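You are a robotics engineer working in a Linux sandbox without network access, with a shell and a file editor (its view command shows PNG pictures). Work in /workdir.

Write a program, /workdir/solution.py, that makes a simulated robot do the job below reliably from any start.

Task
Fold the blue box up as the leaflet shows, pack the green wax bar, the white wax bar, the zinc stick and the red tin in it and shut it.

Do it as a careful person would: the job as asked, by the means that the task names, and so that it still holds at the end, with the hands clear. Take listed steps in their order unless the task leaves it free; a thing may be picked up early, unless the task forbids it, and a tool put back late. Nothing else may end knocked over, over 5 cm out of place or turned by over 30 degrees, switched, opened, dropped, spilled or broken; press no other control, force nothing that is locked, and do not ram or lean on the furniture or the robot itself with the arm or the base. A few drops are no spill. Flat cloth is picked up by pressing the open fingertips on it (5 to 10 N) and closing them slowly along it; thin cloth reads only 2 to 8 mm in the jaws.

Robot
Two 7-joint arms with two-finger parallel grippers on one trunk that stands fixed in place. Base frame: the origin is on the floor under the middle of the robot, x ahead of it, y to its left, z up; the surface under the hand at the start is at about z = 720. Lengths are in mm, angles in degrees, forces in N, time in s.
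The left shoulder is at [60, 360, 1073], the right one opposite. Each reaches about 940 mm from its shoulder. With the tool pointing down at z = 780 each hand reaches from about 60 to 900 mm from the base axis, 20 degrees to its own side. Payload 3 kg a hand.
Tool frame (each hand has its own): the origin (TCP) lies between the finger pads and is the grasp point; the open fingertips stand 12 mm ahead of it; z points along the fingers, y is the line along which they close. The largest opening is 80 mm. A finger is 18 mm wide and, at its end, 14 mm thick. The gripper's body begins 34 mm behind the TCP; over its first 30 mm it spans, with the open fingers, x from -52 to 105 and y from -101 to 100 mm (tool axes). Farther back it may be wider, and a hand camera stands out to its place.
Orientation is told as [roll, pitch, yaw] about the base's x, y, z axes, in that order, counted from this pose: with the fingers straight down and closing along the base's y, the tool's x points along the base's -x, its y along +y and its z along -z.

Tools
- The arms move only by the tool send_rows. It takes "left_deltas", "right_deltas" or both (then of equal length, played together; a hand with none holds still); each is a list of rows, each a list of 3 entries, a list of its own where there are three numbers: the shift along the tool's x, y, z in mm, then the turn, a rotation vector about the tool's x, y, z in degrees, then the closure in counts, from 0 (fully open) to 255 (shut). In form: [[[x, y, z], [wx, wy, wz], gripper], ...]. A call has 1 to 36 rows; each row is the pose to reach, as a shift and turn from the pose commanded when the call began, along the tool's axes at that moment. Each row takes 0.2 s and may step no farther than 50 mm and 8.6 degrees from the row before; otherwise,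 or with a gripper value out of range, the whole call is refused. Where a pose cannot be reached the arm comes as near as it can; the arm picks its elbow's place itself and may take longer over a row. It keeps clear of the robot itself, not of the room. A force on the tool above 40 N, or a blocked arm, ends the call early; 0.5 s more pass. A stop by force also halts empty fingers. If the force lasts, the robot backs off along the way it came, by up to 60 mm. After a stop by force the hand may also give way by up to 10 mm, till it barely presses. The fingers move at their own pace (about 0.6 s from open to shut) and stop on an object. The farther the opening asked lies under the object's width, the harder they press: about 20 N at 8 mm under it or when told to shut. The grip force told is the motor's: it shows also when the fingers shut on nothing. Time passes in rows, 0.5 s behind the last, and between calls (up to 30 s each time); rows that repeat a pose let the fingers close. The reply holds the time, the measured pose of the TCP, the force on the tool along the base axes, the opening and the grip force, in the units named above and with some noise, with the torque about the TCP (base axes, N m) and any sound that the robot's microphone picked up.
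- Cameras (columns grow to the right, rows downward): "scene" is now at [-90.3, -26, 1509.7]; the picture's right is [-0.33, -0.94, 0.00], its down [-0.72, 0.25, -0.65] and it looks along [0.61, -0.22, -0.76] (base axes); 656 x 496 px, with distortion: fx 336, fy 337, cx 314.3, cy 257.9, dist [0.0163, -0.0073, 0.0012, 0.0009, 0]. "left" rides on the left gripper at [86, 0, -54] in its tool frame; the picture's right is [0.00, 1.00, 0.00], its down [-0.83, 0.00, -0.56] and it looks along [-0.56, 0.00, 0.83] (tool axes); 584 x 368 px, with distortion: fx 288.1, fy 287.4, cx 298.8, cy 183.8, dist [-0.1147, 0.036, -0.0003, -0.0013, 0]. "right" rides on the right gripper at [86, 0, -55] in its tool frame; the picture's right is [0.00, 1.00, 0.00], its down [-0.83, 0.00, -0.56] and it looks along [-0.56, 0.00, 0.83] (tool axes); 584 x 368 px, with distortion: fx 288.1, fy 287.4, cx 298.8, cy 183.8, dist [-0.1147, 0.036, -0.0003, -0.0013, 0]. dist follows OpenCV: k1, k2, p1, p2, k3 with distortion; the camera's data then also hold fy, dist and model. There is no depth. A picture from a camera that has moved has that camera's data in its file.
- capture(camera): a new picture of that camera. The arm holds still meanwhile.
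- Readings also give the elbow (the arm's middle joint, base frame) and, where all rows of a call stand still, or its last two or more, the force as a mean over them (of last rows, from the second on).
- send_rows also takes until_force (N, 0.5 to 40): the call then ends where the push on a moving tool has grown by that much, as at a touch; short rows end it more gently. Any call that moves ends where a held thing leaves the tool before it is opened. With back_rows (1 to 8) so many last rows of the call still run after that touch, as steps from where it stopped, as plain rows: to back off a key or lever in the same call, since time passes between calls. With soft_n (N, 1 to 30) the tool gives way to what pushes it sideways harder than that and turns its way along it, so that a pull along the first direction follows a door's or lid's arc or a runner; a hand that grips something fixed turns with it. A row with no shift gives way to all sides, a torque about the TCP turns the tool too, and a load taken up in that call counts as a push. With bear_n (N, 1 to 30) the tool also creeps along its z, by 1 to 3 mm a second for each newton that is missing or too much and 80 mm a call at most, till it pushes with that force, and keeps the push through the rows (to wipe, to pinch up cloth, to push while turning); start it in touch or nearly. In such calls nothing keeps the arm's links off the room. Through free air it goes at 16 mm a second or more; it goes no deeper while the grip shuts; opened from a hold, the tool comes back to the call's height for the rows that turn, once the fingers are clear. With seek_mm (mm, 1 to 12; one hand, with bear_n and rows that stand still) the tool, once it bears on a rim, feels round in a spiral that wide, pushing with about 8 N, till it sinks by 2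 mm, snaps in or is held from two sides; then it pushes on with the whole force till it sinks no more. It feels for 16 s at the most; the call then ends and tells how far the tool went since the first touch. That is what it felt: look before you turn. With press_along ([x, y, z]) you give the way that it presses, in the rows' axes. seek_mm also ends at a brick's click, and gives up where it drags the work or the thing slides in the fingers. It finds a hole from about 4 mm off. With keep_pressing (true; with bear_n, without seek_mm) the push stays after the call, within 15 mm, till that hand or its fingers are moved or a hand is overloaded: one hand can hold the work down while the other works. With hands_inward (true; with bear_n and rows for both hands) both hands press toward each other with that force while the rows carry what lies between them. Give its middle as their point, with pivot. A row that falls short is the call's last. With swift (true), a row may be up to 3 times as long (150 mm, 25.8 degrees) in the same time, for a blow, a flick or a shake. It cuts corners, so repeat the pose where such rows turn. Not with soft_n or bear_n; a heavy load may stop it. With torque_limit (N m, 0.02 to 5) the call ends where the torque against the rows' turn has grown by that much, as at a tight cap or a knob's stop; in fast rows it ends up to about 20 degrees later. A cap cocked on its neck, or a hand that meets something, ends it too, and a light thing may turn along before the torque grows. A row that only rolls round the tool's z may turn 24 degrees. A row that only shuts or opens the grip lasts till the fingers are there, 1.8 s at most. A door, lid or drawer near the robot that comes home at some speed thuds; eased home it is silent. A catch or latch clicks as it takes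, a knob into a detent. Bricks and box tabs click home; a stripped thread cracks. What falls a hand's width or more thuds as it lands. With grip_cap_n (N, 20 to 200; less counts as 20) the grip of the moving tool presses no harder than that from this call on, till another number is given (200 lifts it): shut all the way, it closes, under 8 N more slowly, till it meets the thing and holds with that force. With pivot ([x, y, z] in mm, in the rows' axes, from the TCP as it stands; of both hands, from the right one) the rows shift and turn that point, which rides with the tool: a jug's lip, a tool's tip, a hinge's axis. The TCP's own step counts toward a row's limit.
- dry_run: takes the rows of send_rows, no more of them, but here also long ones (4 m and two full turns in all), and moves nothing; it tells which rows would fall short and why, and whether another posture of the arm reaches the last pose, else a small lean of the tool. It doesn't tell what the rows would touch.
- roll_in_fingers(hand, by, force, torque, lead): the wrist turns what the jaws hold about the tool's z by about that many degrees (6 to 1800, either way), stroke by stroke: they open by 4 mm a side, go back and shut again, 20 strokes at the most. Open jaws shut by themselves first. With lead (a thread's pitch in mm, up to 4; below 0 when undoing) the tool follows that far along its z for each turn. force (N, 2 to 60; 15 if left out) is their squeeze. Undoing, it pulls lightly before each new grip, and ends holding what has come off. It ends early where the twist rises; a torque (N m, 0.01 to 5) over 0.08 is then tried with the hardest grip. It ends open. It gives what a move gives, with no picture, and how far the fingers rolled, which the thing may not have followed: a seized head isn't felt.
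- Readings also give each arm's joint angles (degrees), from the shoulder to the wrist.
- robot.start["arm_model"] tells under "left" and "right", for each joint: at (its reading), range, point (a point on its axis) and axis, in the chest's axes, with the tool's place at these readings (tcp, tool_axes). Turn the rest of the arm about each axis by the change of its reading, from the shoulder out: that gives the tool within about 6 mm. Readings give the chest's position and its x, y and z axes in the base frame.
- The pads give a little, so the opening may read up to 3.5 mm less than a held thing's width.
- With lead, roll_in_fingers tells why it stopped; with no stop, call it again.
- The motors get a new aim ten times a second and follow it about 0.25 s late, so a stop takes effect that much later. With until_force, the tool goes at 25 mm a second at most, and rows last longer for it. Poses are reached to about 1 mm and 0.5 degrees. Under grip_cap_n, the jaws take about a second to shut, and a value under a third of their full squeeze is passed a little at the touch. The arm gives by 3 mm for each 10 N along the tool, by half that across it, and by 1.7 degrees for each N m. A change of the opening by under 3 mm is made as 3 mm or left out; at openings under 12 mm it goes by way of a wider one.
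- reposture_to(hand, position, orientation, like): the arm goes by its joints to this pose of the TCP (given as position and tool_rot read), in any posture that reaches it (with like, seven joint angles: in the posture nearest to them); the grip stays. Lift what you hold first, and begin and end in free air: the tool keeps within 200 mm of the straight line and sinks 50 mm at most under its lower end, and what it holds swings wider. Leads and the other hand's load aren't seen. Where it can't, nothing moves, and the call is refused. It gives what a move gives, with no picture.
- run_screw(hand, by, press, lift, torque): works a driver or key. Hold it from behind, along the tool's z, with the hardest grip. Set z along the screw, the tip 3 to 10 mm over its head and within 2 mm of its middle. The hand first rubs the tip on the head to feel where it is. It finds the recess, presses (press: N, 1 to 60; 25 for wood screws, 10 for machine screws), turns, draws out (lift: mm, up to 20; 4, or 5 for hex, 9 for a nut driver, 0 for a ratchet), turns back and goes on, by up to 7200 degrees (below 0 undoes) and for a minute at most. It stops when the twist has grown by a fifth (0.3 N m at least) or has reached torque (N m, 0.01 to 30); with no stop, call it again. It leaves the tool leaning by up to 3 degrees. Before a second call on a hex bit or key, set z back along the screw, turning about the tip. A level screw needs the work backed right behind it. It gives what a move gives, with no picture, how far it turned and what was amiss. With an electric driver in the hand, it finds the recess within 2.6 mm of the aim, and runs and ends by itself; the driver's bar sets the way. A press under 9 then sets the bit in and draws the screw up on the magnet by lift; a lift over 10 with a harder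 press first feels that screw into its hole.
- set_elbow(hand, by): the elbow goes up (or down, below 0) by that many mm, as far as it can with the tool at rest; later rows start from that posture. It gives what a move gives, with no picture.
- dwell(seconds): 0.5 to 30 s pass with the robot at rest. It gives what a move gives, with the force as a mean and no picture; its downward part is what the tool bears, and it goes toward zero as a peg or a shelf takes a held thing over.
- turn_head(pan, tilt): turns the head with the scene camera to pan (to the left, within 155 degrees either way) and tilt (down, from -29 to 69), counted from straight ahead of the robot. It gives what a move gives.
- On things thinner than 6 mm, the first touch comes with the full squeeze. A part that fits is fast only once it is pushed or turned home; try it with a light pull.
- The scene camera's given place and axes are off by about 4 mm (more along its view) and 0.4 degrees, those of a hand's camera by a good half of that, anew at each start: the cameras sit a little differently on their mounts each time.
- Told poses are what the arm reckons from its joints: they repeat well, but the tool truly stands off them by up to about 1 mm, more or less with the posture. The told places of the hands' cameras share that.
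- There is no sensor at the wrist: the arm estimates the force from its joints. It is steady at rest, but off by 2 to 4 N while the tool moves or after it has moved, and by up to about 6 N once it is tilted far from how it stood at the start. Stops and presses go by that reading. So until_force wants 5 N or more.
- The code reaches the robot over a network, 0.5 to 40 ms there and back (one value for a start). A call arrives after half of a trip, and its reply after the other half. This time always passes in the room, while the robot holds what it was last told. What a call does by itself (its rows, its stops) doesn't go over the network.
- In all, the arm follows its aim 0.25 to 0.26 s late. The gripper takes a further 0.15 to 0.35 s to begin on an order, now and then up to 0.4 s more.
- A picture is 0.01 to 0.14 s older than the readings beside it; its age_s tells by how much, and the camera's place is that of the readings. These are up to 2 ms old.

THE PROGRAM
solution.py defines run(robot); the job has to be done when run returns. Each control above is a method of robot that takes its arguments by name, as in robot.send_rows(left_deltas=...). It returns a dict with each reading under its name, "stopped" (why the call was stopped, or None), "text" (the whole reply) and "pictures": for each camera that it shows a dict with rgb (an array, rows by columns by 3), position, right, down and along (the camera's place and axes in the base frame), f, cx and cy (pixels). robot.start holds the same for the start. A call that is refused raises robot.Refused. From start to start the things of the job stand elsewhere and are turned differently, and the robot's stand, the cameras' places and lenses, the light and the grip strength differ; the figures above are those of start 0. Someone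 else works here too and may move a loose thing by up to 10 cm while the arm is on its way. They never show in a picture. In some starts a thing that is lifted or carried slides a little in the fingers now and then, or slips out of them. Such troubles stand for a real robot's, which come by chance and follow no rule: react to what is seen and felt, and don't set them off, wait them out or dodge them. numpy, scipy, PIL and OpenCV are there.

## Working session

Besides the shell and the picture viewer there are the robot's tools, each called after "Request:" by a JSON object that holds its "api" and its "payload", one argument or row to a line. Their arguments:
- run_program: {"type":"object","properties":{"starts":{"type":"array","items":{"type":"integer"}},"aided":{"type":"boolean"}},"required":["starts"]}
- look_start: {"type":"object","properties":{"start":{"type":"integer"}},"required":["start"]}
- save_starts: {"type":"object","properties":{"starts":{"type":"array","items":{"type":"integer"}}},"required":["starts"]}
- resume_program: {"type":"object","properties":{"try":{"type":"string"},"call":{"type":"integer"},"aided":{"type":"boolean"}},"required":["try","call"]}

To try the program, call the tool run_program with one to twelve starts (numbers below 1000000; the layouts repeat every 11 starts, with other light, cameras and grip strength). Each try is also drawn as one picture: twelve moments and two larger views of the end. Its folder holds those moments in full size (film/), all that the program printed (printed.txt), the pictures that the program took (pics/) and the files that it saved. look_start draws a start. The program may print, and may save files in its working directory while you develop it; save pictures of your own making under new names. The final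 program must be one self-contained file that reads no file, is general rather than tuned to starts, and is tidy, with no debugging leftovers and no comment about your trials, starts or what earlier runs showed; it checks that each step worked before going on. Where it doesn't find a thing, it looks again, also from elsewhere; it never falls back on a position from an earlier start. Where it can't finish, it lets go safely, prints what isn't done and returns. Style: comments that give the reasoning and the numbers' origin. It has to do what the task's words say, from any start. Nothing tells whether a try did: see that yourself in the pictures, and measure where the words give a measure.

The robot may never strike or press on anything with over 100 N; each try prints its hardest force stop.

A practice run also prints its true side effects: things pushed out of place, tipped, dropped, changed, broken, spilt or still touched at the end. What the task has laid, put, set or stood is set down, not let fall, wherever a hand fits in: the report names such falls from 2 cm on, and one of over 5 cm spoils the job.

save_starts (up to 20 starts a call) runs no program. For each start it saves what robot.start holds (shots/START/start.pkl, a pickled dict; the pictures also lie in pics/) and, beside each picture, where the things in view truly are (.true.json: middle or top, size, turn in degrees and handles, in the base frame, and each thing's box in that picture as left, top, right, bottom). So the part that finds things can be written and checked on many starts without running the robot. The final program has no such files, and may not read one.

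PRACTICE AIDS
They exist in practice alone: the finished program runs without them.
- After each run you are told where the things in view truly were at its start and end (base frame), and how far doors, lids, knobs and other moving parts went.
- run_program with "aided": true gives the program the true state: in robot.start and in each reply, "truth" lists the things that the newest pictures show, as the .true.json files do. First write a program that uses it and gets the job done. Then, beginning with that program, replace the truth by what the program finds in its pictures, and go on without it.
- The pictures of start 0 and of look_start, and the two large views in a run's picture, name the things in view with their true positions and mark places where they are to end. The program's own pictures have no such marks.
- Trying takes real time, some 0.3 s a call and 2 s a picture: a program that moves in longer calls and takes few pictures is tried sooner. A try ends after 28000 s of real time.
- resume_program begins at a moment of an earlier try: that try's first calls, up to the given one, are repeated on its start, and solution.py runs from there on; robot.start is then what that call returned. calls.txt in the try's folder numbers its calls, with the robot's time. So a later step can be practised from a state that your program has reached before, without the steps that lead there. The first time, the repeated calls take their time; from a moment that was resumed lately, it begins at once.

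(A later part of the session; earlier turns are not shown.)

```bash
cd /workdir && cat src/5_fold.py
```

```text
# ---------------------------------------------------------------- bending the card

class Crease:
    """Bends a panel up with one hand.

    The inner finger pins the neighbouring panel to the table, inset from the crease.
    The outer finger's pad bites the free edge, and the hand rocks about the inner
    fingertip while the jaws close, so that the pad travels on the panel's arc.
    Reach is how far the pad's end overlaps the panel from its edge.
    """

    PRESS = 26.0  # with less, the 20 N bite drags the inner finger over the card

    def __init__(self, hand, box, name, along, camera_side, extra=0.0):
        panel = PANELS[name]
        self.hand, self.camera_side = hand, camera_side
        self.out, self.width = box.axes @ panel.out, panel.width + extra
        self.hinge = box.at(*panel.hinge[:2]) + box.axes @ along - extra * self.out
        self.inset = 75 - self.width
        self.offset = np.zeros(3)  # the command's lead over the true pose: it makes the forces

    def span(self, angle, reach):
        """The jaw and tilt for the panel at that angle."""
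        along, normal = np.array([cos(angle), sin(angle)]), np.array([sin(angle), -cos(angle)])
        root = [self.inset + FINGER, CARD / 2 * min(0, angle / 17 - 1)] + CARD / 2 * normal
        edge = root + self.width * along
        if angle > 90:
            tilt = bearing(edge - reach * along)
        else:
            tilt = bearing(edge) - np.degrees(np.arcsin(reach / norm(edge)))
        tilt = min(tilt, np.interp(angle, [88, 120], [29, 22]))  # or the hand's body would ground
        line = np.array([cos(tilt), sin(tilt)])
        length = edge @ line if angle - tilt < 90 else root @ normal / (line @ normal)
        return length - FINGER, tilt

    def pose(self, jaw, tilt, up=0.0, lead=0.0):
        axis = np.cross(self.out, Z)
        # The fingertip's rounded corner lets the hand sink as it tilts.
        pivot = self.hinge - (self.inset + FINGER) * self.out + (CARD - 1.5 * ramp(tilt, 0, 8)) * Z
        p = pivot + rot(axis, tilt) @ ((FINGER + jaw / 2) * self.out + TIP * Z)
        return p + self.offset + up * Z, rot(axis, tilt + lead) @ upright(self.camera_side)

    def tips(self):
        """The measured places of the pivot and of the working pad's end."""
        inward = -np.sign(self.hand.R[:, 1] @ self.out)
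        half = self.hand.read("gripper_width") / 2
        return (self.hand.point([0, inward * (half + FINGER), TIP]),
                self.hand.point([0, -inward * half, TIP]))

    def aim_force(self, press, gain=1.0, inward=0.0):
        self.offset -= gain * GIVE * (press * Z + inward * self.out - self.hand.force())

    def rebase(self, inset=None):
        """The blank travels with the inner finger, so reckon the crease from that."""
        shift = (self.tips()[0] - self.hinge) @ self.out + self.inset + FINGER
        inset = self.inset if inset is None else inset
        self.hinge = self.hinge + (shift + inset - self.inset) * self.out
        self.offset -= shift * self.out
        self.inset = inset

    def bear(self, way, press, jaw, tilt, **pace):
        """Come down along that way onto the inner finger, and load it."""
        self.offset = -6 * Z
        self.hand.path([*way, self.pose(jaw, tilt)], hold=2, **pace)
        for _ in range(3):
            self.aim_force(press)
            self.hand.move(*self.pose(jaw, tilt), step=3, hold=2)
            force = self.hand.force()
            if abs(force[2] - press) < 2.5 and norm(force[:2]) < 3.5:
                break
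        self.rebase()
        self.note("bear")  # DEV
        if self.tips()[0][2] > TABLE + CARD + 5:
            raise Mishap("the finger did not come down on the flat card")

    def bite(self, angle, reach, squeeze):
        jaw, tilt = self.span(angle, reach)
        self.hand.move(*self.pose(jaw - 1, max(tilt, -0.6)), jaw - squeeze,
                       step=2, hold=1, grip_cap_n=20)
        self.rebase(self.inset + self.hand.read("gripper_width") + 1.2 - jaw)  # the pad gives 1.2
        self.note("bite")  # DEV
        self.aim_force(self.PRESS, 0.6, 3)

    def stroke(self, start, end, step, reach_at, squeeze):
        """Follow the arc, setting the forces right after every eight rows."""
        angles = np.linspace(start, end, int((end - start) / step) + 2)[1:]
        order = self.hand.jaw
        for part in np.array_split(angles, int(np.ceil(len(angles) / 8))):
            way = []
            for angle in part:
                reach = reach_at(angle)
                jaw, tilt = self.span(angle, reach)
                # The jaws lag the arm by three rows, and they move only in steps over 3 mm.
                soon = self.span(min(angle + 3 * step, end), reach)[0] - squeeze * ramp(angle, 60, 40)
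                if soon < order - (1 if angle == end else 3.2):
                    order = min(soon, order - 3.2)
                # The wrist yields by some 2 degrees to the off-centre push.
                lead = np.interp(angle, [0, 15, 60, 120], [1, 2.3, 2, 0])
                way.append((*self.pose(jaw, tilt, lead=lead), order))
            self.hand.path(way, hold=2, grip_cap_n=20)
            self.note("s%.0f" % part[-1])  # DEV
            self.aim_force(np.interp(part[-1], [60, 85], [self.PRESS - 1, 18]), 0.8, 3)
        return jaw, tilt

    def lift(self, end):
        """Raise a flat panel by its edge, and keep it there to take a set."""
        hand, jaw = self.hand, self.inset + self.width
        # The outer fingertip lands beside the edge and skims the table up to it.
        skim = (jaw + 2 * FINGER) * sin(3) - 1.5 * CARD
        self.offset = 7 * self.out
        hand.fly(*self.pose(jaw, -3), jaw)
        hand.move(*self.pose(jaw, -3, skim + 5), jaw, hold=3)
        hand.tare()
        way = [self.pose(jaw, -3, skim)]
        self.hinge, self.offset = self.hinge - 2 * self.out, np.zeros(3)
        way += [self.pose(jaw, -3, skim), self.pose(jaw, -1.6, -1.5)]
        self.bear(way, self.PRESS + 2, jaw, -0.6, step=2.5, turn=0.7)
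        self.bite(0, 0, 12)
        jaw, tilt = self.stroke(0, end, 2.2, lambda angle: 0, 0)
        if hand.read("gripper_force") < 2.5:
            raise Mishap("the panel's edge slid off the finger")
        hand.dwell(5.5)
        return jaw, tilt

    def step_down(self, jaw, tilt):
        """Let the lifted panel spring back, and take a deeper hold under its edge."""
        angle = np.degrees(np.arcsin((self.tips()[1][2] - TABLE) / self.width)) / 2 - 2
        reach = self.width * sin(angle) - 1
        wide, low = self.span(angle, reach)
        self.offset[2] *= 0.35
        self.hand.path([self.pose(jaw, tilt)] * 2
                       + [(*self.pose(min(80, wide + 4), tilt), wide + 4)] * 2
                       + [self.pose(min(80, wide + 4), max(low, -0.6) + 2)], step=4, turn=2.5, hold=1)
        self.rebase()
        self.offset, low = np.zeros(3), max(low, -0.6)
        way = [self.pose(min(80, wide + 4), low, 2)]
        self.inset -= max(0, wide - 77.5)
        wide = min(80, wide + 3)
        way += [(*self.pose(wide, low, 2), wide)] * 3 + [self.pose(wide, low, -1)]
        self.bear(way, self.PRESS, wide, low, step=3)
        return angle, reach

    def straddle(self, angle):
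        """Come down over a panel that already stands off the table."""
        reach = min(12, self.width * sin(angle) - 1)
        jaw, tilt = self.span(angle, reach)
        jaw = min(80, jaw + 7)
        self.hand.fly(*self.pose(jaw, tilt), jaw)
        self.hand.move(*self.pose(jaw, tilt, 6), jaw, hold=3)
        self.hand.tare()
        self.bear([self.pose(jaw, tilt, -1)], self.PRESS, jaw, tilt, step=3)
        return angle, reach

    def flatten(self, final, tilt):
        """Late in the bend the panel moves mostly downward: rock the hand back onto it."""
        for _ in range(8):
            self.rebase()
            pad, jaw = self.tips()[1] - self.hinge, self.hand.read("gripper_width")
            high = pad[2] - CARD / 2 + (CARD / 2 - pad @ self.out * sin(final)) / cos(final)
            if high < 0.4:
                break
            tilt -= np.degrees(min(high, 2.5) / (jaw + FINGER))
            self.aim_force(19, 0.7, 3)
            self.hand.move(*self.pose(jaw, tilt), hold=3)
        self.note("flat")  # DEV

    def leave(self, jaw, tilt):
        self.offset = Z.copy()
        self.hand.path([self.pose(jaw, tilt), (*self.pose(jaw, tilt, 4), min(80, jaw + 10))],
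                       step=4, hold=2)
        self.hand.rise(100)

    def start_only(self, end):
        """Leave a flat panel standing just far enough off the table for a finger to get under."""
        jaw, tilt = self.lift(end)
        self.offset[2] *= 0.35
        self.hand.move(*self.pose(jaw, tilt), hold=1)
        self.leave(jaw, tilt)

    def bend(self, angle, final):
        """Bend the panel from its resting angle to the final one, and ease it back."""
        angle, reach = self.step_down(*self.lift(40)) if angle < 12 else self.straddle(angle)

        def reach_at(a):
            # Until the panel stands steeply, its edge cannot slide up the pad, and would
            # wedge. So the pad first rises a little faster than the edge does.
            low = reach - 3.5 * ramp(angle, 75, 45)
            return np.interp(a, [np.clip(angle, 42, 75), 78, 100, 115, 140], [reach, low, 11, 11, 8])

        if angle < 55:
            self.bite(angle, reach, np.interp(angle, [25, 45], [8, 3]))
        if angle < 75:
            self.stroke(angle, 84, 3, reach_at, 4)
        _, tilt = self.stroke(angle if angle >= 75 else 84, min(final, 143), 4.1, reach_at, 0)
        if final > 143:
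            self.flatten(final, tilt)
        self.hand.dwell(SET_TIME)
        self.aim_force(12)
        angles = np.arange(min(final, 143) - 6, 0.55 * final, -12)
        self.hand.path([(*self.pose(*self.span(a, 11)), self.span(a - 12, 11)[0]) for a in angles],
                       step=4, hold=2)
        self.leave(self.hand.read("gripper_width"), self.span(0.55 * final + 6, 11)[1])


def overbend_side(hand, box, side):
    """Push a standing side wall down to 153 degrees with shut fingers; the blank is held.

    From about 138 degrees on, its ears bear on their neighbours, and it takes 18 N.
    """
    out, ey = SIDES[side] * box.axes[:, 0], box.axes[:, 1]
    hinge, final = box.at(SIDES[side] * HALF_X, 35, CARD / 2), 153

    def pose(angle, gap=0):
        if angle <= 80:  # the finger's back bears on the wall's edge
            inward, up = 2 - WALL * cos(angle), WALL * sin(angle) - np.interp(angle, [60, 80], [10, 13])
        else:  # its corner bears on the wall's face
            lever = np.interp(angle, [95, 130], [25, 30])
            inward = -lever * cos(angle) - 0.5 * sin(angle)
            up = lever * sin(angle) - CARD / 2 * cos(angle)
        return hinge + (gap - inward + FINGER) * out + (up + TIP) * Z, upright(ey)

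    start = min(75, box[f"{side} side"])
    hand.fly(*pose(start, 9), 0)
    hand.move(*pose(start, 9), hold=1)
    hand.tare()
    for part in np.array_split(np.linspace(start, final, 12)[1:], 3):
        hand.path([pose(angle) for angle in part], step=6, hold=1)
    goal, normal = hand.p, out * sin(final) - Z * cos(final)
    for _ in range(6):
        short = (hand.pose()[0] - goal) @ normal
        if short < 0.5:
            break
        spare = 26 - hand.force() @ normal
        hand.move(hand.p - min(1.5 * short, 0.33 * spare) * normal, hold=7)
    hand.dwell(SET_TIME)
    note(hand, "overbend %.1f" % short)  # DEV
    hand.path([*map(pose, range(final - 15, 70, -15)), pose(70, 6)], step=10)
    hand.rise(100)


def fold_ear(hand, box, side, end):
    """Swing an ear in about its upright crease with shut fingers; the blank is held."""
    ex, ey, _ = box.axes.T
    across, along = -SIDES[side] * ex, ey if end == "front" else -ey
    foot = box.at(0, 0, CARD / 2) - HALF_X * across - 66.5 * along
    # The wrist leans outward where the arm's reach allows, so that only the fingertip touches.
    lean = np.interp(norm(foot[:2] - SHOULDER[hand.name]), [345, 380, 750, 785], [2, 10, 10, 2])

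    def pose(angle, gap=0):
        # A low push spares the side wall at first; a high one later keeps the ear's
        # tip from dipping into the floor's slot.
        height = np.interp(angle, [20, 55, 95, 130], [16, 22, 29, 26])
        turn = rot(np.cross(across, Z), lean * ramp(angle, 130, 70))
        # The finger's corners that can meet the ear: it widens from 15 mm above its end.
        flare = FINGER + 0.65 * max(0, 23 - height)
        corners = np.array([turn @ (x * across + (up - TIP) * Z) + half * along
                            for x in (-9, 9)
                            for half, up in ((FINGER, 0), (FINGER, 15), (flare, 38 - height))])
        corners += (height + TIP - CARD / 2) * Z
        give = np.interp(angle, [0, 30, 90, 140], [6, 2, 6, 10])  # the side wall's own lean
        inward = across * cos(give) + Z * sin(give)
        ear = -cos(angle) * along + sin(angle) * inward
        normal = -sin(angle) * along - cos(angle) * inward
        contact = np.average(corners, axis=0, weights=np.exp(-corners @ normal / 2))
        wanted = [35 - contact @ ear, CARD / 2 + gap - min(corners @ normal), 0]
        p = foot + np.linalg.solve([ear, normal, Z], wanted) + (height + TIP - CARD / 2) * Z
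        return p, turn @ upright(ex)

    hand.fly(*pose(-35, 7), 0)
    hand.move(*pose(-35, 7))
    for angles in (range(-30, 46, 15), range(60, 101, 10), np.linspace(110, 153, 4)):
        hand.path([pose(angle) for angle in angles], step=8, hold=1)
    hand.dwell(SET_TIME)
    note(hand, "ear")  # DEV
    hand.path([pose(angle) for angle in range(138, 60, -15)], step=10)
    hand.rise(70)
    if end == "front":
        # A crease sticks within some 3 degrees. A slanting tap on the ear's top pulls the
        # side wall upright, so that the ear lies low enough for the wall to roll over it.
        base = foot - 8 * along + (TIP - CARD / 2) * Z
        hand.move(base + 17 * across + 58 * Z, upright(ex))
        hand.path([(base + x * across + z * Z,) for x, z in ((17, 48), (22, 43), (30, 37))],
                  step=6, hold=1)
        hand.move(base + 26 * across + 44 * Z)
    hand.rise(100)


def roll_front_wall(hand, holder, box):
    """Raise the front wall and roll the inner wall over the ears until its tabs sit home.

    Poses are told by the outer finger's pad end: how far it lies inside and above the
    front crease, with the hand's tilt and the jaw.
    """
    ex, ey, _ = box.axes.T

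    def pose(inside, up, tilt, jaw, order=None):
        turn = rot(ex, tilt)
        p = box.at(0, inside - HALF_Y, up + CARD / 2) + turn @ (TIP * Z + jaw / 2 * ey)
        return p, turn @ upright(ex), jaw if order is None else order

    def on_arc(radius, angle, tilt, jaw=0, shift=0.0):
        """The same, told by where the inner finger's back corner lies about the crease."""
        return pose(shift - radius * cos(angle) - (jaw + FINGER) * cos(tilt),
                    radius * sin(angle) - (jaw + FINGER) * sin(tilt), tilt, jaw)

    def go(*way, hold=1, **options):
        hand.path(way, step=6, turn=4, hold=hold, **options)
        note(hand, "roll")  # DEV

    holder.hold_down(box.at(0, 45, CARD), ey, 16, 50)
    first = on_arc(92, 1.6, 4) if box["front wall"] < 40 else pose(-36, 30, 37, 45)
    hand.fly(*first)
    hand.move(*first, hold=1)
    hand.tare()
    if box["front wall"] < 40:
        # The edge holds on the finger's back only if it is pressed with about 7 N.
        shift = 0.0
        for _ in range(4):
            go(on_arc(81, 1.8, 4, shift=shift), hold=2)
            push = -hand.force() @ ey
            if 4 < push < 11:
                break
            shift += 0.33 * (7 - push)
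        go(*(on_arc(*k, shift=shift) for k in ((79.5, 6, 11), (78, 12, 19), (75, 22, 28))))
        go(on_arc(72, 35, 35), on_arc(70, 50, 37))
        go(on_arc(68, 65, 37), on_arc(67, 80, 37), on_arc(66, 92, 37))
        # The ears stop the front wall. The outer finger drops behind it, and the inner
        # one curls the rest over.
        go(*(on_arc(66, 92, 37, jaw) for jaw in (7, 14, 21, 28, 35)), hold=2)
        go(on_arc(66, 110, 37, 35))
    go(pose(-9, 31, 33, 35))
    go(pose(-6, 30, 25, 35))
    holder.rise(90)
    holder.move(holder.p + 100 * ey + 40 * Z)
    for key in ((-5, 29, 14, 35), (-4, 26, 5, 32), (-1, 21, 0, 32), (-1, 15, 0, 32), (-1, 8, 0, 32)):
        go(pose(*key), hold=2, grip_cap_n=60)
        if hand.force()[2] > 27:
            raise Mishap("the inner wall jams on its way down")
    for jaws in ((28, 26, 24), (22, 20, 18), (16, 14, 12)):
        go(*(pose(-1, 8, 0, jaw, jaws[-1]) for jaw in jaws), hold=2)
    go(pose(-1, 8, 0, 11, 0), hold=6)
    go(pose(-1, 8, 0, 11, 60), hold=6)
    hand.rise(110)


def raise_back_wall(hand, box):
    """Swing the lid and the back wall up by the near wing; the tray is held."""
    ex, ey, _ = box.axes.T
    grip = leaning(-ey, -42)  # halves the swing between leaning back and leaning forward

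    def pose(wall, lid, back=0, jaw=None):
        turn = rot(ex, wall + lid)
        crease = box.at(0, HALF_Y, CARD / 2) + WALL * rot(ex, wall) @ ey
        return crease + turn @ (87 * ex + 98 * ey + 22 * Z - back * grip[:, 2]), turn @ grip, jaw

    now = box["back wall"], box["lid"]
    hand.fly(*pose(*now, 30, 24))
    hand.move(*pose(*now, 30))
    hand.move(*pose(*now), step=10)
    hand.move(*pose(*now, 0, 0), hold=5, grip_cap_n=30)
    way = [(wall, 0) for wall in range(int(now[0]) + 6, 43, 6)]
    way += [(50, -3), (58, -6), (66, -9), (74, -11), (82, -12), (90, -12)]
    hand.path([pose(*key) for key in way], step=20, hold=1)
    hand.dwell(SET_TIME)
    note(hand, "raised")  # DEV
    hand.path([pose(80, -9), pose(70, -5), pose(60, -2), pose(52, 0)], step=20, hold=1)
    hand.move(*pose(52, 0, 0, 24), hold=4)
    hand.move(*pose(52, 0, 80))


def shut_lid(hand, helper, box):
    """Push the lid over while the helper backs the front wall and then tucks the flap in."""
    ex, ey, _ = box.axes.T

    def helping(y, z, lean):
        R = leaning(-ey, lean)
        return box.at(22, y, z) - R @ [-9, 0, TIP], R, 80

    def pushing(slope, gap=0, behind=False):
        """The open hand with the lid at that slope: 0 is flat open, 180 shut."""
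        lid = max(7 * ramp(slope, 37, 77), slope - 90)
        tilt = np.interp(slope, [164, 180], [30, 16])
        turn, ahead = rot(ex, slope), rot(ex, -tilt) @ -ey
        edge = (box.at(-22, HALF_Y, CARD / 2) + WALL * rot(ex, slope - lid) @ ey
                + turn @ (LID * ey - (CARD / 2 + gap) * Z))
        if behind:  # the rear finger backs the back wall against the helper's push
            tip = edge - (LID + (80 * cos(tilt) - 2) / cos(slope)) * turn @ ey
        elif slope > 180 - tilt:  # the front fingertip presses on the lid
            tip = edge - 60 * turn @ ey
        else:  # the front finger's back pushes the lid
            overlap = np.interp(slope, [60, 100, 150], [14, 18, 46])
            tip = edge - overlap * rot(ex, max(slope, 90 - tilt)) @ ey - FINGER * ahead
        R = rot(ex, -tilt) @ upright(ex)
        return tip - 40 * ahead - TIP * R[:, 2], R, 80

    helper.fly(*helping(-86, 37, 36))
    helper.move(*helping(-86, 37, 36))
    helper.move(*helping(-70, 37, 36), step=5)
    start = min(box["back wall"] + box["lid"], 155)
    first = pushing(start, 18)
    hand.fly(*first, height=first[0][2] - TABLE + 70)
    hand.move(*first)
    for part in np.array_split(np.linspace(start, 163.5, int((163.5 - start) / 8) + 4), 4):
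        hand.path([pushing(slope) for slope in part], step=15, hold=1)
        note(hand, "shut%.0f" % part[-1])  # DEV
    hand.move(*pushing(163.5, behind=True), step=3, hold=1)
    # The flap's tip now hangs just over the front wall.
    helper.path([helping(-88, 40, 36), helping(-84, 49, 15), helping(-76, 49, 15)], step=8)
    helper.path([helping(-70, 47.5, 15), helping(-63, 45, 15), helping(-56, 44.5, 15)],
                step=2, hold=2)
    note(helper, "tuck")  # DEV
    hand.path([pushing(slope, behind=True) for slope in (165, 167, 169, 171)], step=3, hold=2)
    note(hand, "171")  # DEV
    helper.path([helping(-80, 46, 15), helping(-110, 50, 30)], step=8)
    hand.path([pushing(slope, behind=True) for slope in (174, 177, 180.5)], step=3, hold=2)
    hand.dwell(SET_TIME + 2)
    note(hand, "180")  # DEV
    hand.move(hand.p + 15 * Z + 3 * ey, step=3)
    hand.move(hand.p + 100 * Z + 60 * ey, step=15)
```

```bash
cd /workdir && sed -n 1,290p src/6_job.py
```

```text
# ---------------------------------------------------------------- the job

EYE = 340.0  # from this height the hand camera sees the whole blank, at about 1 mm a pixel


class Job:
    def __init__(self, robot):
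        self.robot, self.link = robot, Link(robot)
        self.left, self.right = self.link.left, self.link.right
        self.box, self.table, self.station, self.picture = Box(), None, None, None
        self.bias = np.zeros(3)  # the right hand camera's offset on its mount, in the tool frame
        self.things = [Thing("green wax bar", (75, 48, 24), "green"),
                       Thing("white wax bar", (75, 48, 24), "white"),
                       Thing("zinc stick", (70, 27, 26), "yellow"),
                       Thing("red tin", (48, 48, 22), "red")]
        self.packed, self.touched = [], set()

    def until(self, aim, done, act, tries=4):
        """Act until a look shows that the aim is reached."""
        while not done():
            if not tries:
                raise GiveUp(f"could not get {aim}")
            tries -= 1
            log("==", aim, "t%.0f" % self.link.reply["time"])  # DEV
            try:
                act()
            except Mishap as mishap:
                print(f"Getting {aim}: {mishap}")
                log("MISHAP", mishap, "| line", traceback.format_tb(mishap.__traceback__)[-3:][0].split(",")[1:3])  # DEV
                self.let_go()

    def let_go(self):
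        """Unload, open and lift whichever hand is down."""
        for hand in (self.right, self.left):
            for _ in range(3):
                p, R = hand.pose()
                jaw = hand.read("gripper_width")
                if p[2] > TABLE + 165:
                    break
                with suppress(Mishap):
                    hand.move(p + 2 * Z, R, step=4)
                    hand.set_jaw(min(80, jaw + 12) if jaw > 1.5 else 0, grip_cap_n=200)
                    hand.rise(170)
        if self.left.p[1] < 300:
            self.left_aside()

    def left_aside(self):
        """The left hand waits higher than the leaflet stands, out of the camera's view."""
        if norm(self.left.p[:2] - [410, 330]) > 5:
            self.left.fly(np.array([410, 330, 0.0]), upright(-X), height=320)

    def left_away(self):
        """The left hand leaves the whole table to the right one."""
        if self.left.p[1] < 700:
            self.left_aside()
            self.left.fly(np.array([200, 720, 0.0]), upright(rot(Z, 40) @ -X), height=320)

    # ------------------------------------------------------------ looking

    def overview(self, turn=0):
        """The head camera's picture with both arms out of its way."""
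        self.left_away()
        aside = rot(Z, turn - 72)
        self.right.fly([*SHOULDER["right"], 0] + aside @ [440, 0, 0],
                       upright(aside @ rot(Z, 32) @ -X), height=290)
        reply = self.robot.capture(camera="scene")
        keep(reply, "scene", "scene", self)  # DEV
        return reply["pictures"]["scene"]

    def photograph(self, point, camera_side):
        """The right hand's picture from straight over that point, the fingers tipped aside."""
        R = leaning(camera_side, -22)
        p = [*point[:2], TABLE + EYE] + 22 * camera_side - R @ CAMERA
        ray = p[:2] - SHOULDER["right"]
        p[:2] = SHOULDER["right"] + ray * np.clip(norm(ray), 370, 700) / norm(ray)  # within reach
        self.right.fly(p, R, 80)
        reply = self.robot.capture(camera="right")
        keep(reply, "right", "hand", self)  # DEV
        self.picture = Picture(reply["pictures"]["right"], R @ self.bias)
        return self.picture

    def easier(self, point, camera_side):
        """That side or its opposite, whichever twists the right wrist less."""
        return min(camera_side, -camera_side,
                   key=lambda side: abs(self.right.twist(point, upright(side))))

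    def look(self, *bent):
        """Measure the box from above. If it is not where it was, search for it."""
        box = self.box
        for attempt in range(4):
            known, middle = dict(box.state), box.at(0, 50)
            picture = self.photograph(middle, self.easier(middle, box.axes[:, 0]))
            found = box.fit(picture, bent)
            report(self, picture)  # DEV
            if found and norm(box.at(0, 50) - middle) < 30:
                return
            if not found:
                box.state = known
                box.search(Picture(self.overview()) if attempt == 2 else picture, 45)
        raise GiveUp("the box does not look as it should")

    def look_for(self, thing, trail=()):
        """Measure a thing from straight above: where it was, along its trail, or anywhere."""
        table = (self.table.edge > 0) & (self.table.room > 10)
        for place in (thing.place, *trail, None):
            if place is None:
                if not any(thing.spot(Picture(self.overview(turn)), table) for turn in (0, -35)):
                    break
                place = thing.place
            for _ in range(2):
                side = rot(Z, bearing(place[:2] - SHOULDER["right"])) @ -Y
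                picture = self.photograph(place, side)
                if not thing.spot(picture, table & (norm(GRID - place) < 150)):
                    break
                thing.measure(picture)
                report_thing(thing)  # DEV
                if norm(thing.place - place) < 35:
                    return
                place = thing.place
        raise GiveUp(f"the {thing.name} is nowhere to be seen")

    def survey(self):
        """Find everything with the head camera, and learn how the hand camera sits."""
        box = self.box
        for turn in (0, -35, 25):
            data = self.overview(turn)
            scene = Picture(data)
            hidden = hidden_by_arms(scene, self.link)
            box.search(scene, 180)
            box.refine(scene, ["x", "y", "yaw"], (2, 2, 1, 1))
            table = Table(scene, hidden, box)
            for thing in self.things:
                thing.spot(scene, (table.edge > 0) & (table.room > 0))
            missing = [thing.name for thing in self.things if thing.place is None]
            missing += ["blue box"] * int(box.agreement(scene) < 0.55)
            if not missing:
                break
        else:
            raise GiveUp("not found: " + ", ".join(missing))
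        from_head = box.at(0, 50)
        self.until("the hand camera checked", self.calibrate, self.look)
        error = box.at(0, 50) - from_head
        self.table = Table(Picture(data, error), hidden, box) if norm(error) < 20 else table
        self.table.set_apart(self.things)
        self.station = self.table.choose_station()
        log("station", self.station, "bias", self.bias, "head error", error)  # DEV

    def calibrate(self):
        """Seen with the hand turned half round, the blank shifts by twice the camera's offset.

        Its known size tells the camera's height.
        """
        box, seen = self.box, []
        middle = box.at(0, 50)
        side = -self.easier(middle, box.axes[:, 0])
        twist = self.right.twist(middle, upright(side))
        side = rot(Z, np.clip(twist, -140, 140) - twist) @ side
        for camera_side in (side, -side):
            picture = self.photograph(middle, camera_side)
            box.refine(picture, ["x", "y", "z", "yaw"], (6, 5, 4, 3, 2, 1, 1, 1))
            seen.append(box.at(0, 50))
            box.state["z"] = 0.0
            if box.agreement(picture) < 0.7:
                return False
        true = np.array([*np.mean(seen, axis=0)[:2], TABLE])
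        if norm(true - seen[1]) > 11:
            return False
        self.bias = self.right.R.T @ (true - seen[1])
        box.state["x"] += true[0] - seen[1][0]
        box.state["y"] += true[1] - seen[1][1]
        return True

    # ------------------------------------------------------------ moving things

    def carry(self, thing, goal, camera_side=None, by_ends=False):
        """Take a thing that was just measured, and set its foot down at the goal.

        It travels just high enough to pass the box's walls.
        """
        hand, width = self.right, thing.size[0 if by_ends else 1]
        x, y, _ = self.box.axes.T @ (thing.place - self.box.at(0, 0))
        boxed = abs(x) < HALF_X and abs(y) < HALF_Y and self.box["front wall"] > 45
        start = thing.place + CARD * Z * (abs(x) < 130 and -155 < y < 266)
        ray = start[:2] - SHOULDER["right"]
        jaw = min(80, width + (8 if boxed else 22))
        rims = np.vstack([other.place + other.rim(other.yaw)
                          for other in self.things if other is not thing])
        # Taken by its ends, the stick is set so close to the back wall that the hand has to
        # lean away from the lid.
        lean = -15 if by_ends else 0
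        last = -45 if camera_side is None else hand.twist(goal, upright(camera_side))

        def cost(R):
            fingers = [start + k * (jaw / 2 + 8) * R[:, 1] for k in (-1, 1)]
            clear = min(norm(rims - finger).min() for finger in fingers)
            twist = hand.twist(start, R)
            across_reach = abs(R[:2, 1] @ ray) / norm(ray) * short_of(760, norm(ray))
            return (abs(twist - last) + 50 * short_of(clear, 16) + 50 * short_of(145, abs(twist))
                    + 20 * across_reach)

        yaws = range(0, 360, 15) if thing.round else thing.yaw + 90 * by_ends + np.array([0, 180])
        R = min((upright(rot(Z, yaw) @ X) for yaw in yaws), key=cost)
        first = hand.twist(start, R)
        if camera_side is None:
            last = np.clip(first, -100, 100)
            # Beyond its upright reach the hand leans toward its shoulder.
            lean = 25 * ramp(norm(ray), 750, 810) * -np.sign(R[:2, 0] @ ray)
        R = leaning(R[:, 0], lean)
        grip = 16 * Z - 7 * R[:, 2]  # the fingertips stay 11 mm over the thing's foot
        hand.fly(start + grip, R, jaw, height=170)
        hand.move(start + grip + 30 * Z)
        if hand.lower_to(start + grip) > 4:
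            raise Mishap(f"the fingers met something beside the {thing.name}")
        hand.move(None, None, width - 10, hold=6, grip_cap_n=20)
        held = hand.read("gripper_width")
        log("grip", held, hand.read("gripper_force"))  # DEV
        if abs(held + 1.5 - width) > 4:
            raise Mishap(f"the jaws did not get the {thing.name}")

        way = self.table.choose_way(thing.place, np.array([*goal[:2], TABLE]))
        x, y, _ = ((way - self.box.at(0, 0)) @ self.box.axes).T
        past_lid = self.box["back wall"] > 10 and ((abs(x) < 210) & (y > 60)).any()
        height = 165 if past_lid else 49 if self.box["left side"] + self.box["right side"] > 20 else 36
        swing = last + bearing(goal[:2] - SHOULDER["right"]) - first - bearing(ray)
        turns = [rot(Z, k * swing) for k in np.linspace(0, 1, len(way))]
        poses = [(p + turn @ grip + height * Z, turn @ R) for p, turn in zip(way, turns)]
        try:
            hand.move(*poses[0], step=12, holding=True)
            hand.path(poses[1:], step=25, turn=6, hold=1, holding=True)
            if hand.read("gripper_width") < held - 4:
                raise Mishap(f"the {thing.name} slipped out of the fingers")
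            # A touch well above the goal means that something lies under it.
            short = hand.lower_to(goal + turns[-1] @ grip)
            log("set", thing.name, "short %.1f" % short, hand.read("gripper_width"))  # DEV
            if short > 12:
                hand.path(poses[::-1], step=25, turn=6, holding=True)
                raise Mishap(f"there is no room for the {thing.name} where it should go")
        except Mishap:
            if hand.read("gripper_width") > held - 4:
                hand.lower_to(np.array([*hand.p[:2], TABLE + grip[2]]))
            raise
        finally:
            thing.place = np.array([*hand.pose()[0][:2], TABLE])
            thing.trail = way[::-4]
        thing.yaw += swing
        hand.move(None, None, held + 6, hold=3)
        hand.move(hand.p + 30 * Z, step=10)
        hand.rise(170)

    def clear_way(self, route):
        """Set the things that are still to be packed aside, where they are not in the way."""
        loose = [thing for thing in self.things if thing not in self.packed]
        for thing in loose:
            def parking():
                return self.table.choose_parking(thing, [t for t in loose if t is not thing], route)

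            def parked():
                self.left_away()
                self.look_for(thing, thing.trail)
                return parking() is None

            if parking() is not None:
                self.until(f"the {thing.name} out of the way", parked,
                           lambda: self.carry(thing, parking()))

    def box_pose(self):
        return np.array([self.box["x"], self.box["y"], self.box["yaw"]])

    def tow(self):
        """Pinch a standing side wall and slide the box to where both arms reach it."""
        hand, box = self.right, self.box
        route = self.table.choose_route(self.box_pose(), self.station)
        self.clear_way(route)
        side = "right" if box["right side"] > 55 else "left"
        ey = box.axes[:, 1]
        spare = ramp(norm(box.at(SIDES[side] * HALF_X, 0)[:2] - SHOULDER["right"]), 330, 400)
        lean = rot(ey, SIDES[side] * np.clip(86 - box[f"{side} side"], 0, 10 * spare))
        # With things in the box, the fingertips have to stay above them.
        p = box.at(SIDES[side] * HALF_X, 0, CARD / 2) + (42 if self.packed else 34) * lean @ Z
        turns = [rot(Z, yaw - box["yaw"]) for yaw in route[:, 2]]
        points = [[x, y, TABLE] + turn @ (p - box.at(0, 0)) for (x, y, _), turn in zip(route, turns)]
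        R = min((lean @ upright(k * ey) for k in (1, -1)), key=lambda R: max(
            abs(hand.twist(point, turn @ R)) for point, turn in zip(points, turns)))
        hand.fly(p - 25 * R[:, 2], R, 26 + 0.7 * max(0, 86 - box[f"{side} side"]), height=170)
        hand.move(p - 25 * R[:, 2])
        hand.move(p, step=10)
        hand.move(None, None, 0, hold=5, grip_cap_n=20)
        try:
            hand.path([(point, turn @ R) for point, turn in zip(points, turns)],
                      step=15, turn=5, hold=2)
```

```bash
cd /workdir && sed -n 290,540p src/6_job.py
```

```text
                      step=15, turn=5, hold=2)
        finally:
            reached = norm(np.array(points) - hand.pose()[0]).argmin()
            box.state.update(zip(("x", "y", "yaw"), route[reached]))
        hand.move(None, None, 26, hold=4)
        hand.move(hand.p - 60 * hand.R[:, 2])

    def settle(self):
        """Make sure, from the newest look, that the box is at its station and nothing is near it."""
        def stationed():
            off = self.box_pose() - self.station
            return norm(off[:2]) < 18 and abs(wrap(off[2])) < 7

        def tow_and_look():
            try:
                self.tow()
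            except Mishap:
                self.let_go()
            self.look()

        x, y, _ = np.moveaxis((GRID - self.box.at(0, 0)) @ self.box.axes, -1, 0)
        near = (abs(x) < 170) & (y > -190) & (y < 310) & (self.table.room > 25)
        if [thing for thing in self.things if thing not in self.packed
                and thing.spot(self.picture, near & (self.table.edge > 0), 0.27)]:
            self.clear_way(self.table.choose_route(self.box_pose(), self.station))
        self.until("the box to where both arms reach it", stationed, tow_and_look)

    # ------------------------------------------------------------ the leaflet's steps

    def fold(self, name, along, camera_side, final, enough):
        """Bend one panel with the right hand until it rests at no less than enough."""
        box = self.box

        def done():
            self.look(name)
            if name in self.touched and box[name] < 52:
                # A low edge swings along the line of sight; a second view settles its angle.
                first, known = self.picture, dict(box.state)
                aside = min((box.at(0, 50) + k * 170 * box.axes @ PANELS[name].out for k in (1, -1)),
                            key=lambda p: abs(norm(p[:2] - SHOULDER["right"]) - 540))
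                second = self.photograph(aside, self.easier(aside, box.axes[:, 0]))
                box.refine(second, ["x", "y"], (2, 1, 1), ~box.scan([second], name))
                second.eye[:2] += known["x"] - box["x"], known["y"] - box["y"]
                box.state, self.picture = known, first
                box.scan([first, second], name)
                report(self, second)  # DEV
            return box[name] >= enough

        def act():
            self.touched.add(name)
            side = box.axes @ camera_side
            if abs(self.right.twist(box.at(*PANELS[name].hinge), upright(side))) > 135:
                side = -side
            Crease(self.right, box, name, along, side).bend(box[name], final)

        self.until(f"the {name} folded", done, act, tries=6)

    def raise_sides(self):
        box = self.box
        self.clear_way(self.table.choose_route(self.box_pose(), self.station))

        def space(side):
            beside = box.at(SIDES[side] * 190, 0)
            # The wall that ends up nearer to the robot is the handier one to tow by.
            return min(lookup(self.table.room, [beside])[0], 40) + SIDES[side]

        for side in sorted(SIDES, key=space, reverse=True):
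            self.fold(f"{side} side", 0 * Y, Y, 122, 58)
            self.settle()

        def done():
            self.left_aside()
            self.look("left side", "right side")
            return min(box["left side"], box["right side"]) >= 85

        def act():
            self.right.fly(box.at(0, 200), upright(box.axes[:, 1]), height=130)
            self.left.hold_down(box.at(0, -95, CARD), -box.axes[:, 1], 12, 40)
            for side in SIDES:
                if box[f"{side} side"] < 85:
                    overbend_side(self.right, box, side)
            self.right.move(self.right.p + 60 * box.axes[:, 1])

        self.until("the sides upright", done, act)

    def fold_ears(self, end):
        box, names = self.box, [f"{side} {end} ear" for side in SIDES]

        def done():
            self.left_aside()
            self.look(*names)
            return min(box[name] for name in names) >= 78

        def act():
            self.settle()
            self.left_aside()
            if end == "front":
                self.right.hold_down(box.at(0, 135, CARD), box.axes[:, 1], 15, 80, 22)
            else:
                self.hold_front_wall()
            for side, name in zip(SIDES, names):
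                if box[name] < 78:
                    fold_ear(self.left if end == "front" else self.right, box, side, end)

        self.until(f"the {end} ears folded in", done, act)

    def hold_front_wall(self):
        """The left hand pins the tray by its doubled front wall, leaning far out."""
        box = self.box
        self.right.fly(box.at(0, 170), upright(box.axes[:, 0]), height=200)
        self.left.hold_down(box.at(0, -66, 42.5), -box.axes[:, 1], 38, 80)
        note(self.left, "wall top")  # DEV

    def lock_front_wall(self):
        box = self.box

        def done():
            self.left_aside()
            self.look("front wall")
            return box["front wall"] > 80 and box["inner wall"] > 80

        def act():
            self.settle()
            self.left_aside()
            if box["inner wall"] < 15:
                # The wall top is too narrow to stay flat, so the bend centres on its middle.
                self.right.fly(box.at(0, 200), upright(box.axes[:, 1]), height=130)
                Crease(self.left, box, "inner wall", 0 * X, box.axes[:, 0], 5).start_only(42)
            else:
                roll_front_wall(self.left, self.right, box)

        self.until("the front wall rolled over and locked", done, act, tries=8)

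    def fold_lid(self):
        """Wings and flap are creased against the table, before the back wall lifts them off it."""
        box = self.box
        self.settle()
        for side in SIDES:
            self.fold(f"{side} lid wing", 67 * Y, Y, 158, 88)
        self.fold("lid flap", 0 * X, X, 104, 52)

        def done():
            self.left_aside()
            self.look("back wall")
            return box["back wall"] > 27

        def act():
            self.settle()
            self.left_aside()
            self.hold_front_wall()
            raise_back_wall(self.right, box)

        self.until("the back wall raised", done, act)

    def pack(self):
        """The bars lie along the sides, the stick along the back, the tin between the bars."""
        box = self.box
        green, white, stick, tin = self.things
        self.left_away()

        def put(thing, x, y, camera_side, by_ends=False):
            def done():
                self.look()
                self.look_for(thing, thing.trail)
                askew = wrap(2 * (thing.yaw - box["yaw"] - 90 * (not by_ends))) / 2
                return norm(thing.place - box.at(x, y)) < 6 and (thing.round or abs(askew) < 7)

            def act():
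                self.carry(thing, box.at(x, y, CARD), box.axes @ camera_side, by_ends)

            self.until(f"the {thing.name} packed", done, act, tries=5)
            self.packed.append(thing)

        def parted():
            self.look()
            for bar in (green, white):
                self.look_for(bar)
            return (white.place - green.place) @ box.axes[:, 0] > 103

        def part_bars():
            hand, gap = self.right, (green.place + white.place) / 2 + 27 * Z
            hand.fly(gap, upright(box.axes[:, 1]), 0, height=170)
            hand.move(gap + 25 * Z)
            if hand.lower_to(gap) > 4:
                raise Mishap("the fingers did not get between the wax bars")
            hand.path([(None, None, jaw) for jaw in (8, 14, 20, 26, 33)], hold=2)
            hand.set_jaw(20)
            hand.rise(170)

        # The fingers need room beside the bars, so these are pushed apart afterwards.
        put(green, -42, -11, Y)
        put(white, 42, -11, Y)
        self.until("the wax bars pushed apart", parted, part_bars)
        lane = ((green.place + white.place) / 2 - box.at(0, 0)) @ box.axes[:, 0]
        put(stick, 0, 46, Y, by_ends=True)
        put(tin, lane, -11, X)

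    def shut(self):
        box = self.box

        def done():
            self.left_aside()
            self.look("back wall")
            return box["back wall"] + box["lid"] > 173

        def act():
            self.settle()
            self.left_aside()
            shut_lid(self.right, self.left, box)

        self.until("the lid shut", done, act)

    def steps(self):
        return [("find the box and the things", self.survey),
                ("raise the sides", self.raise_sides),
                ("fold the front ears in", lambda: self.fold_ears("front")),
                ("roll the front wall over", self.lock_front_wall),
                ("fold the back ears in", lambda: self.fold_ears("back")),
                ("fold the wings, the flap and the back wall", self.fold_lid),
                ("pack the four things", self.pack),
                ("shut the lid", self.shut)]


def run(robot):
    robot = spy(robot)  # DEV
    job = Job(robot)
    steps = job.steps()
    steps = resume(job, steps)  # DEV
    try:
        while steps:
            checkpoint(job, steps)  # DEV
            steps[0][1]()
            steps.pop(0)
        print("The box is folded, packed and shut.")
    except (GiveUp, Mishap, robot.Refused) as trouble:
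        print(f"Stopped: {trouble}. Not done: " + "; ".join(name for name, _ in steps) + ".")
        log(traceback.format_exc())  # DEV
    try:
        job.let_go()
    except (Mishap, robot.Refused) as trouble:
        print(f"The hands could not be moved clear: {trouble}")
```

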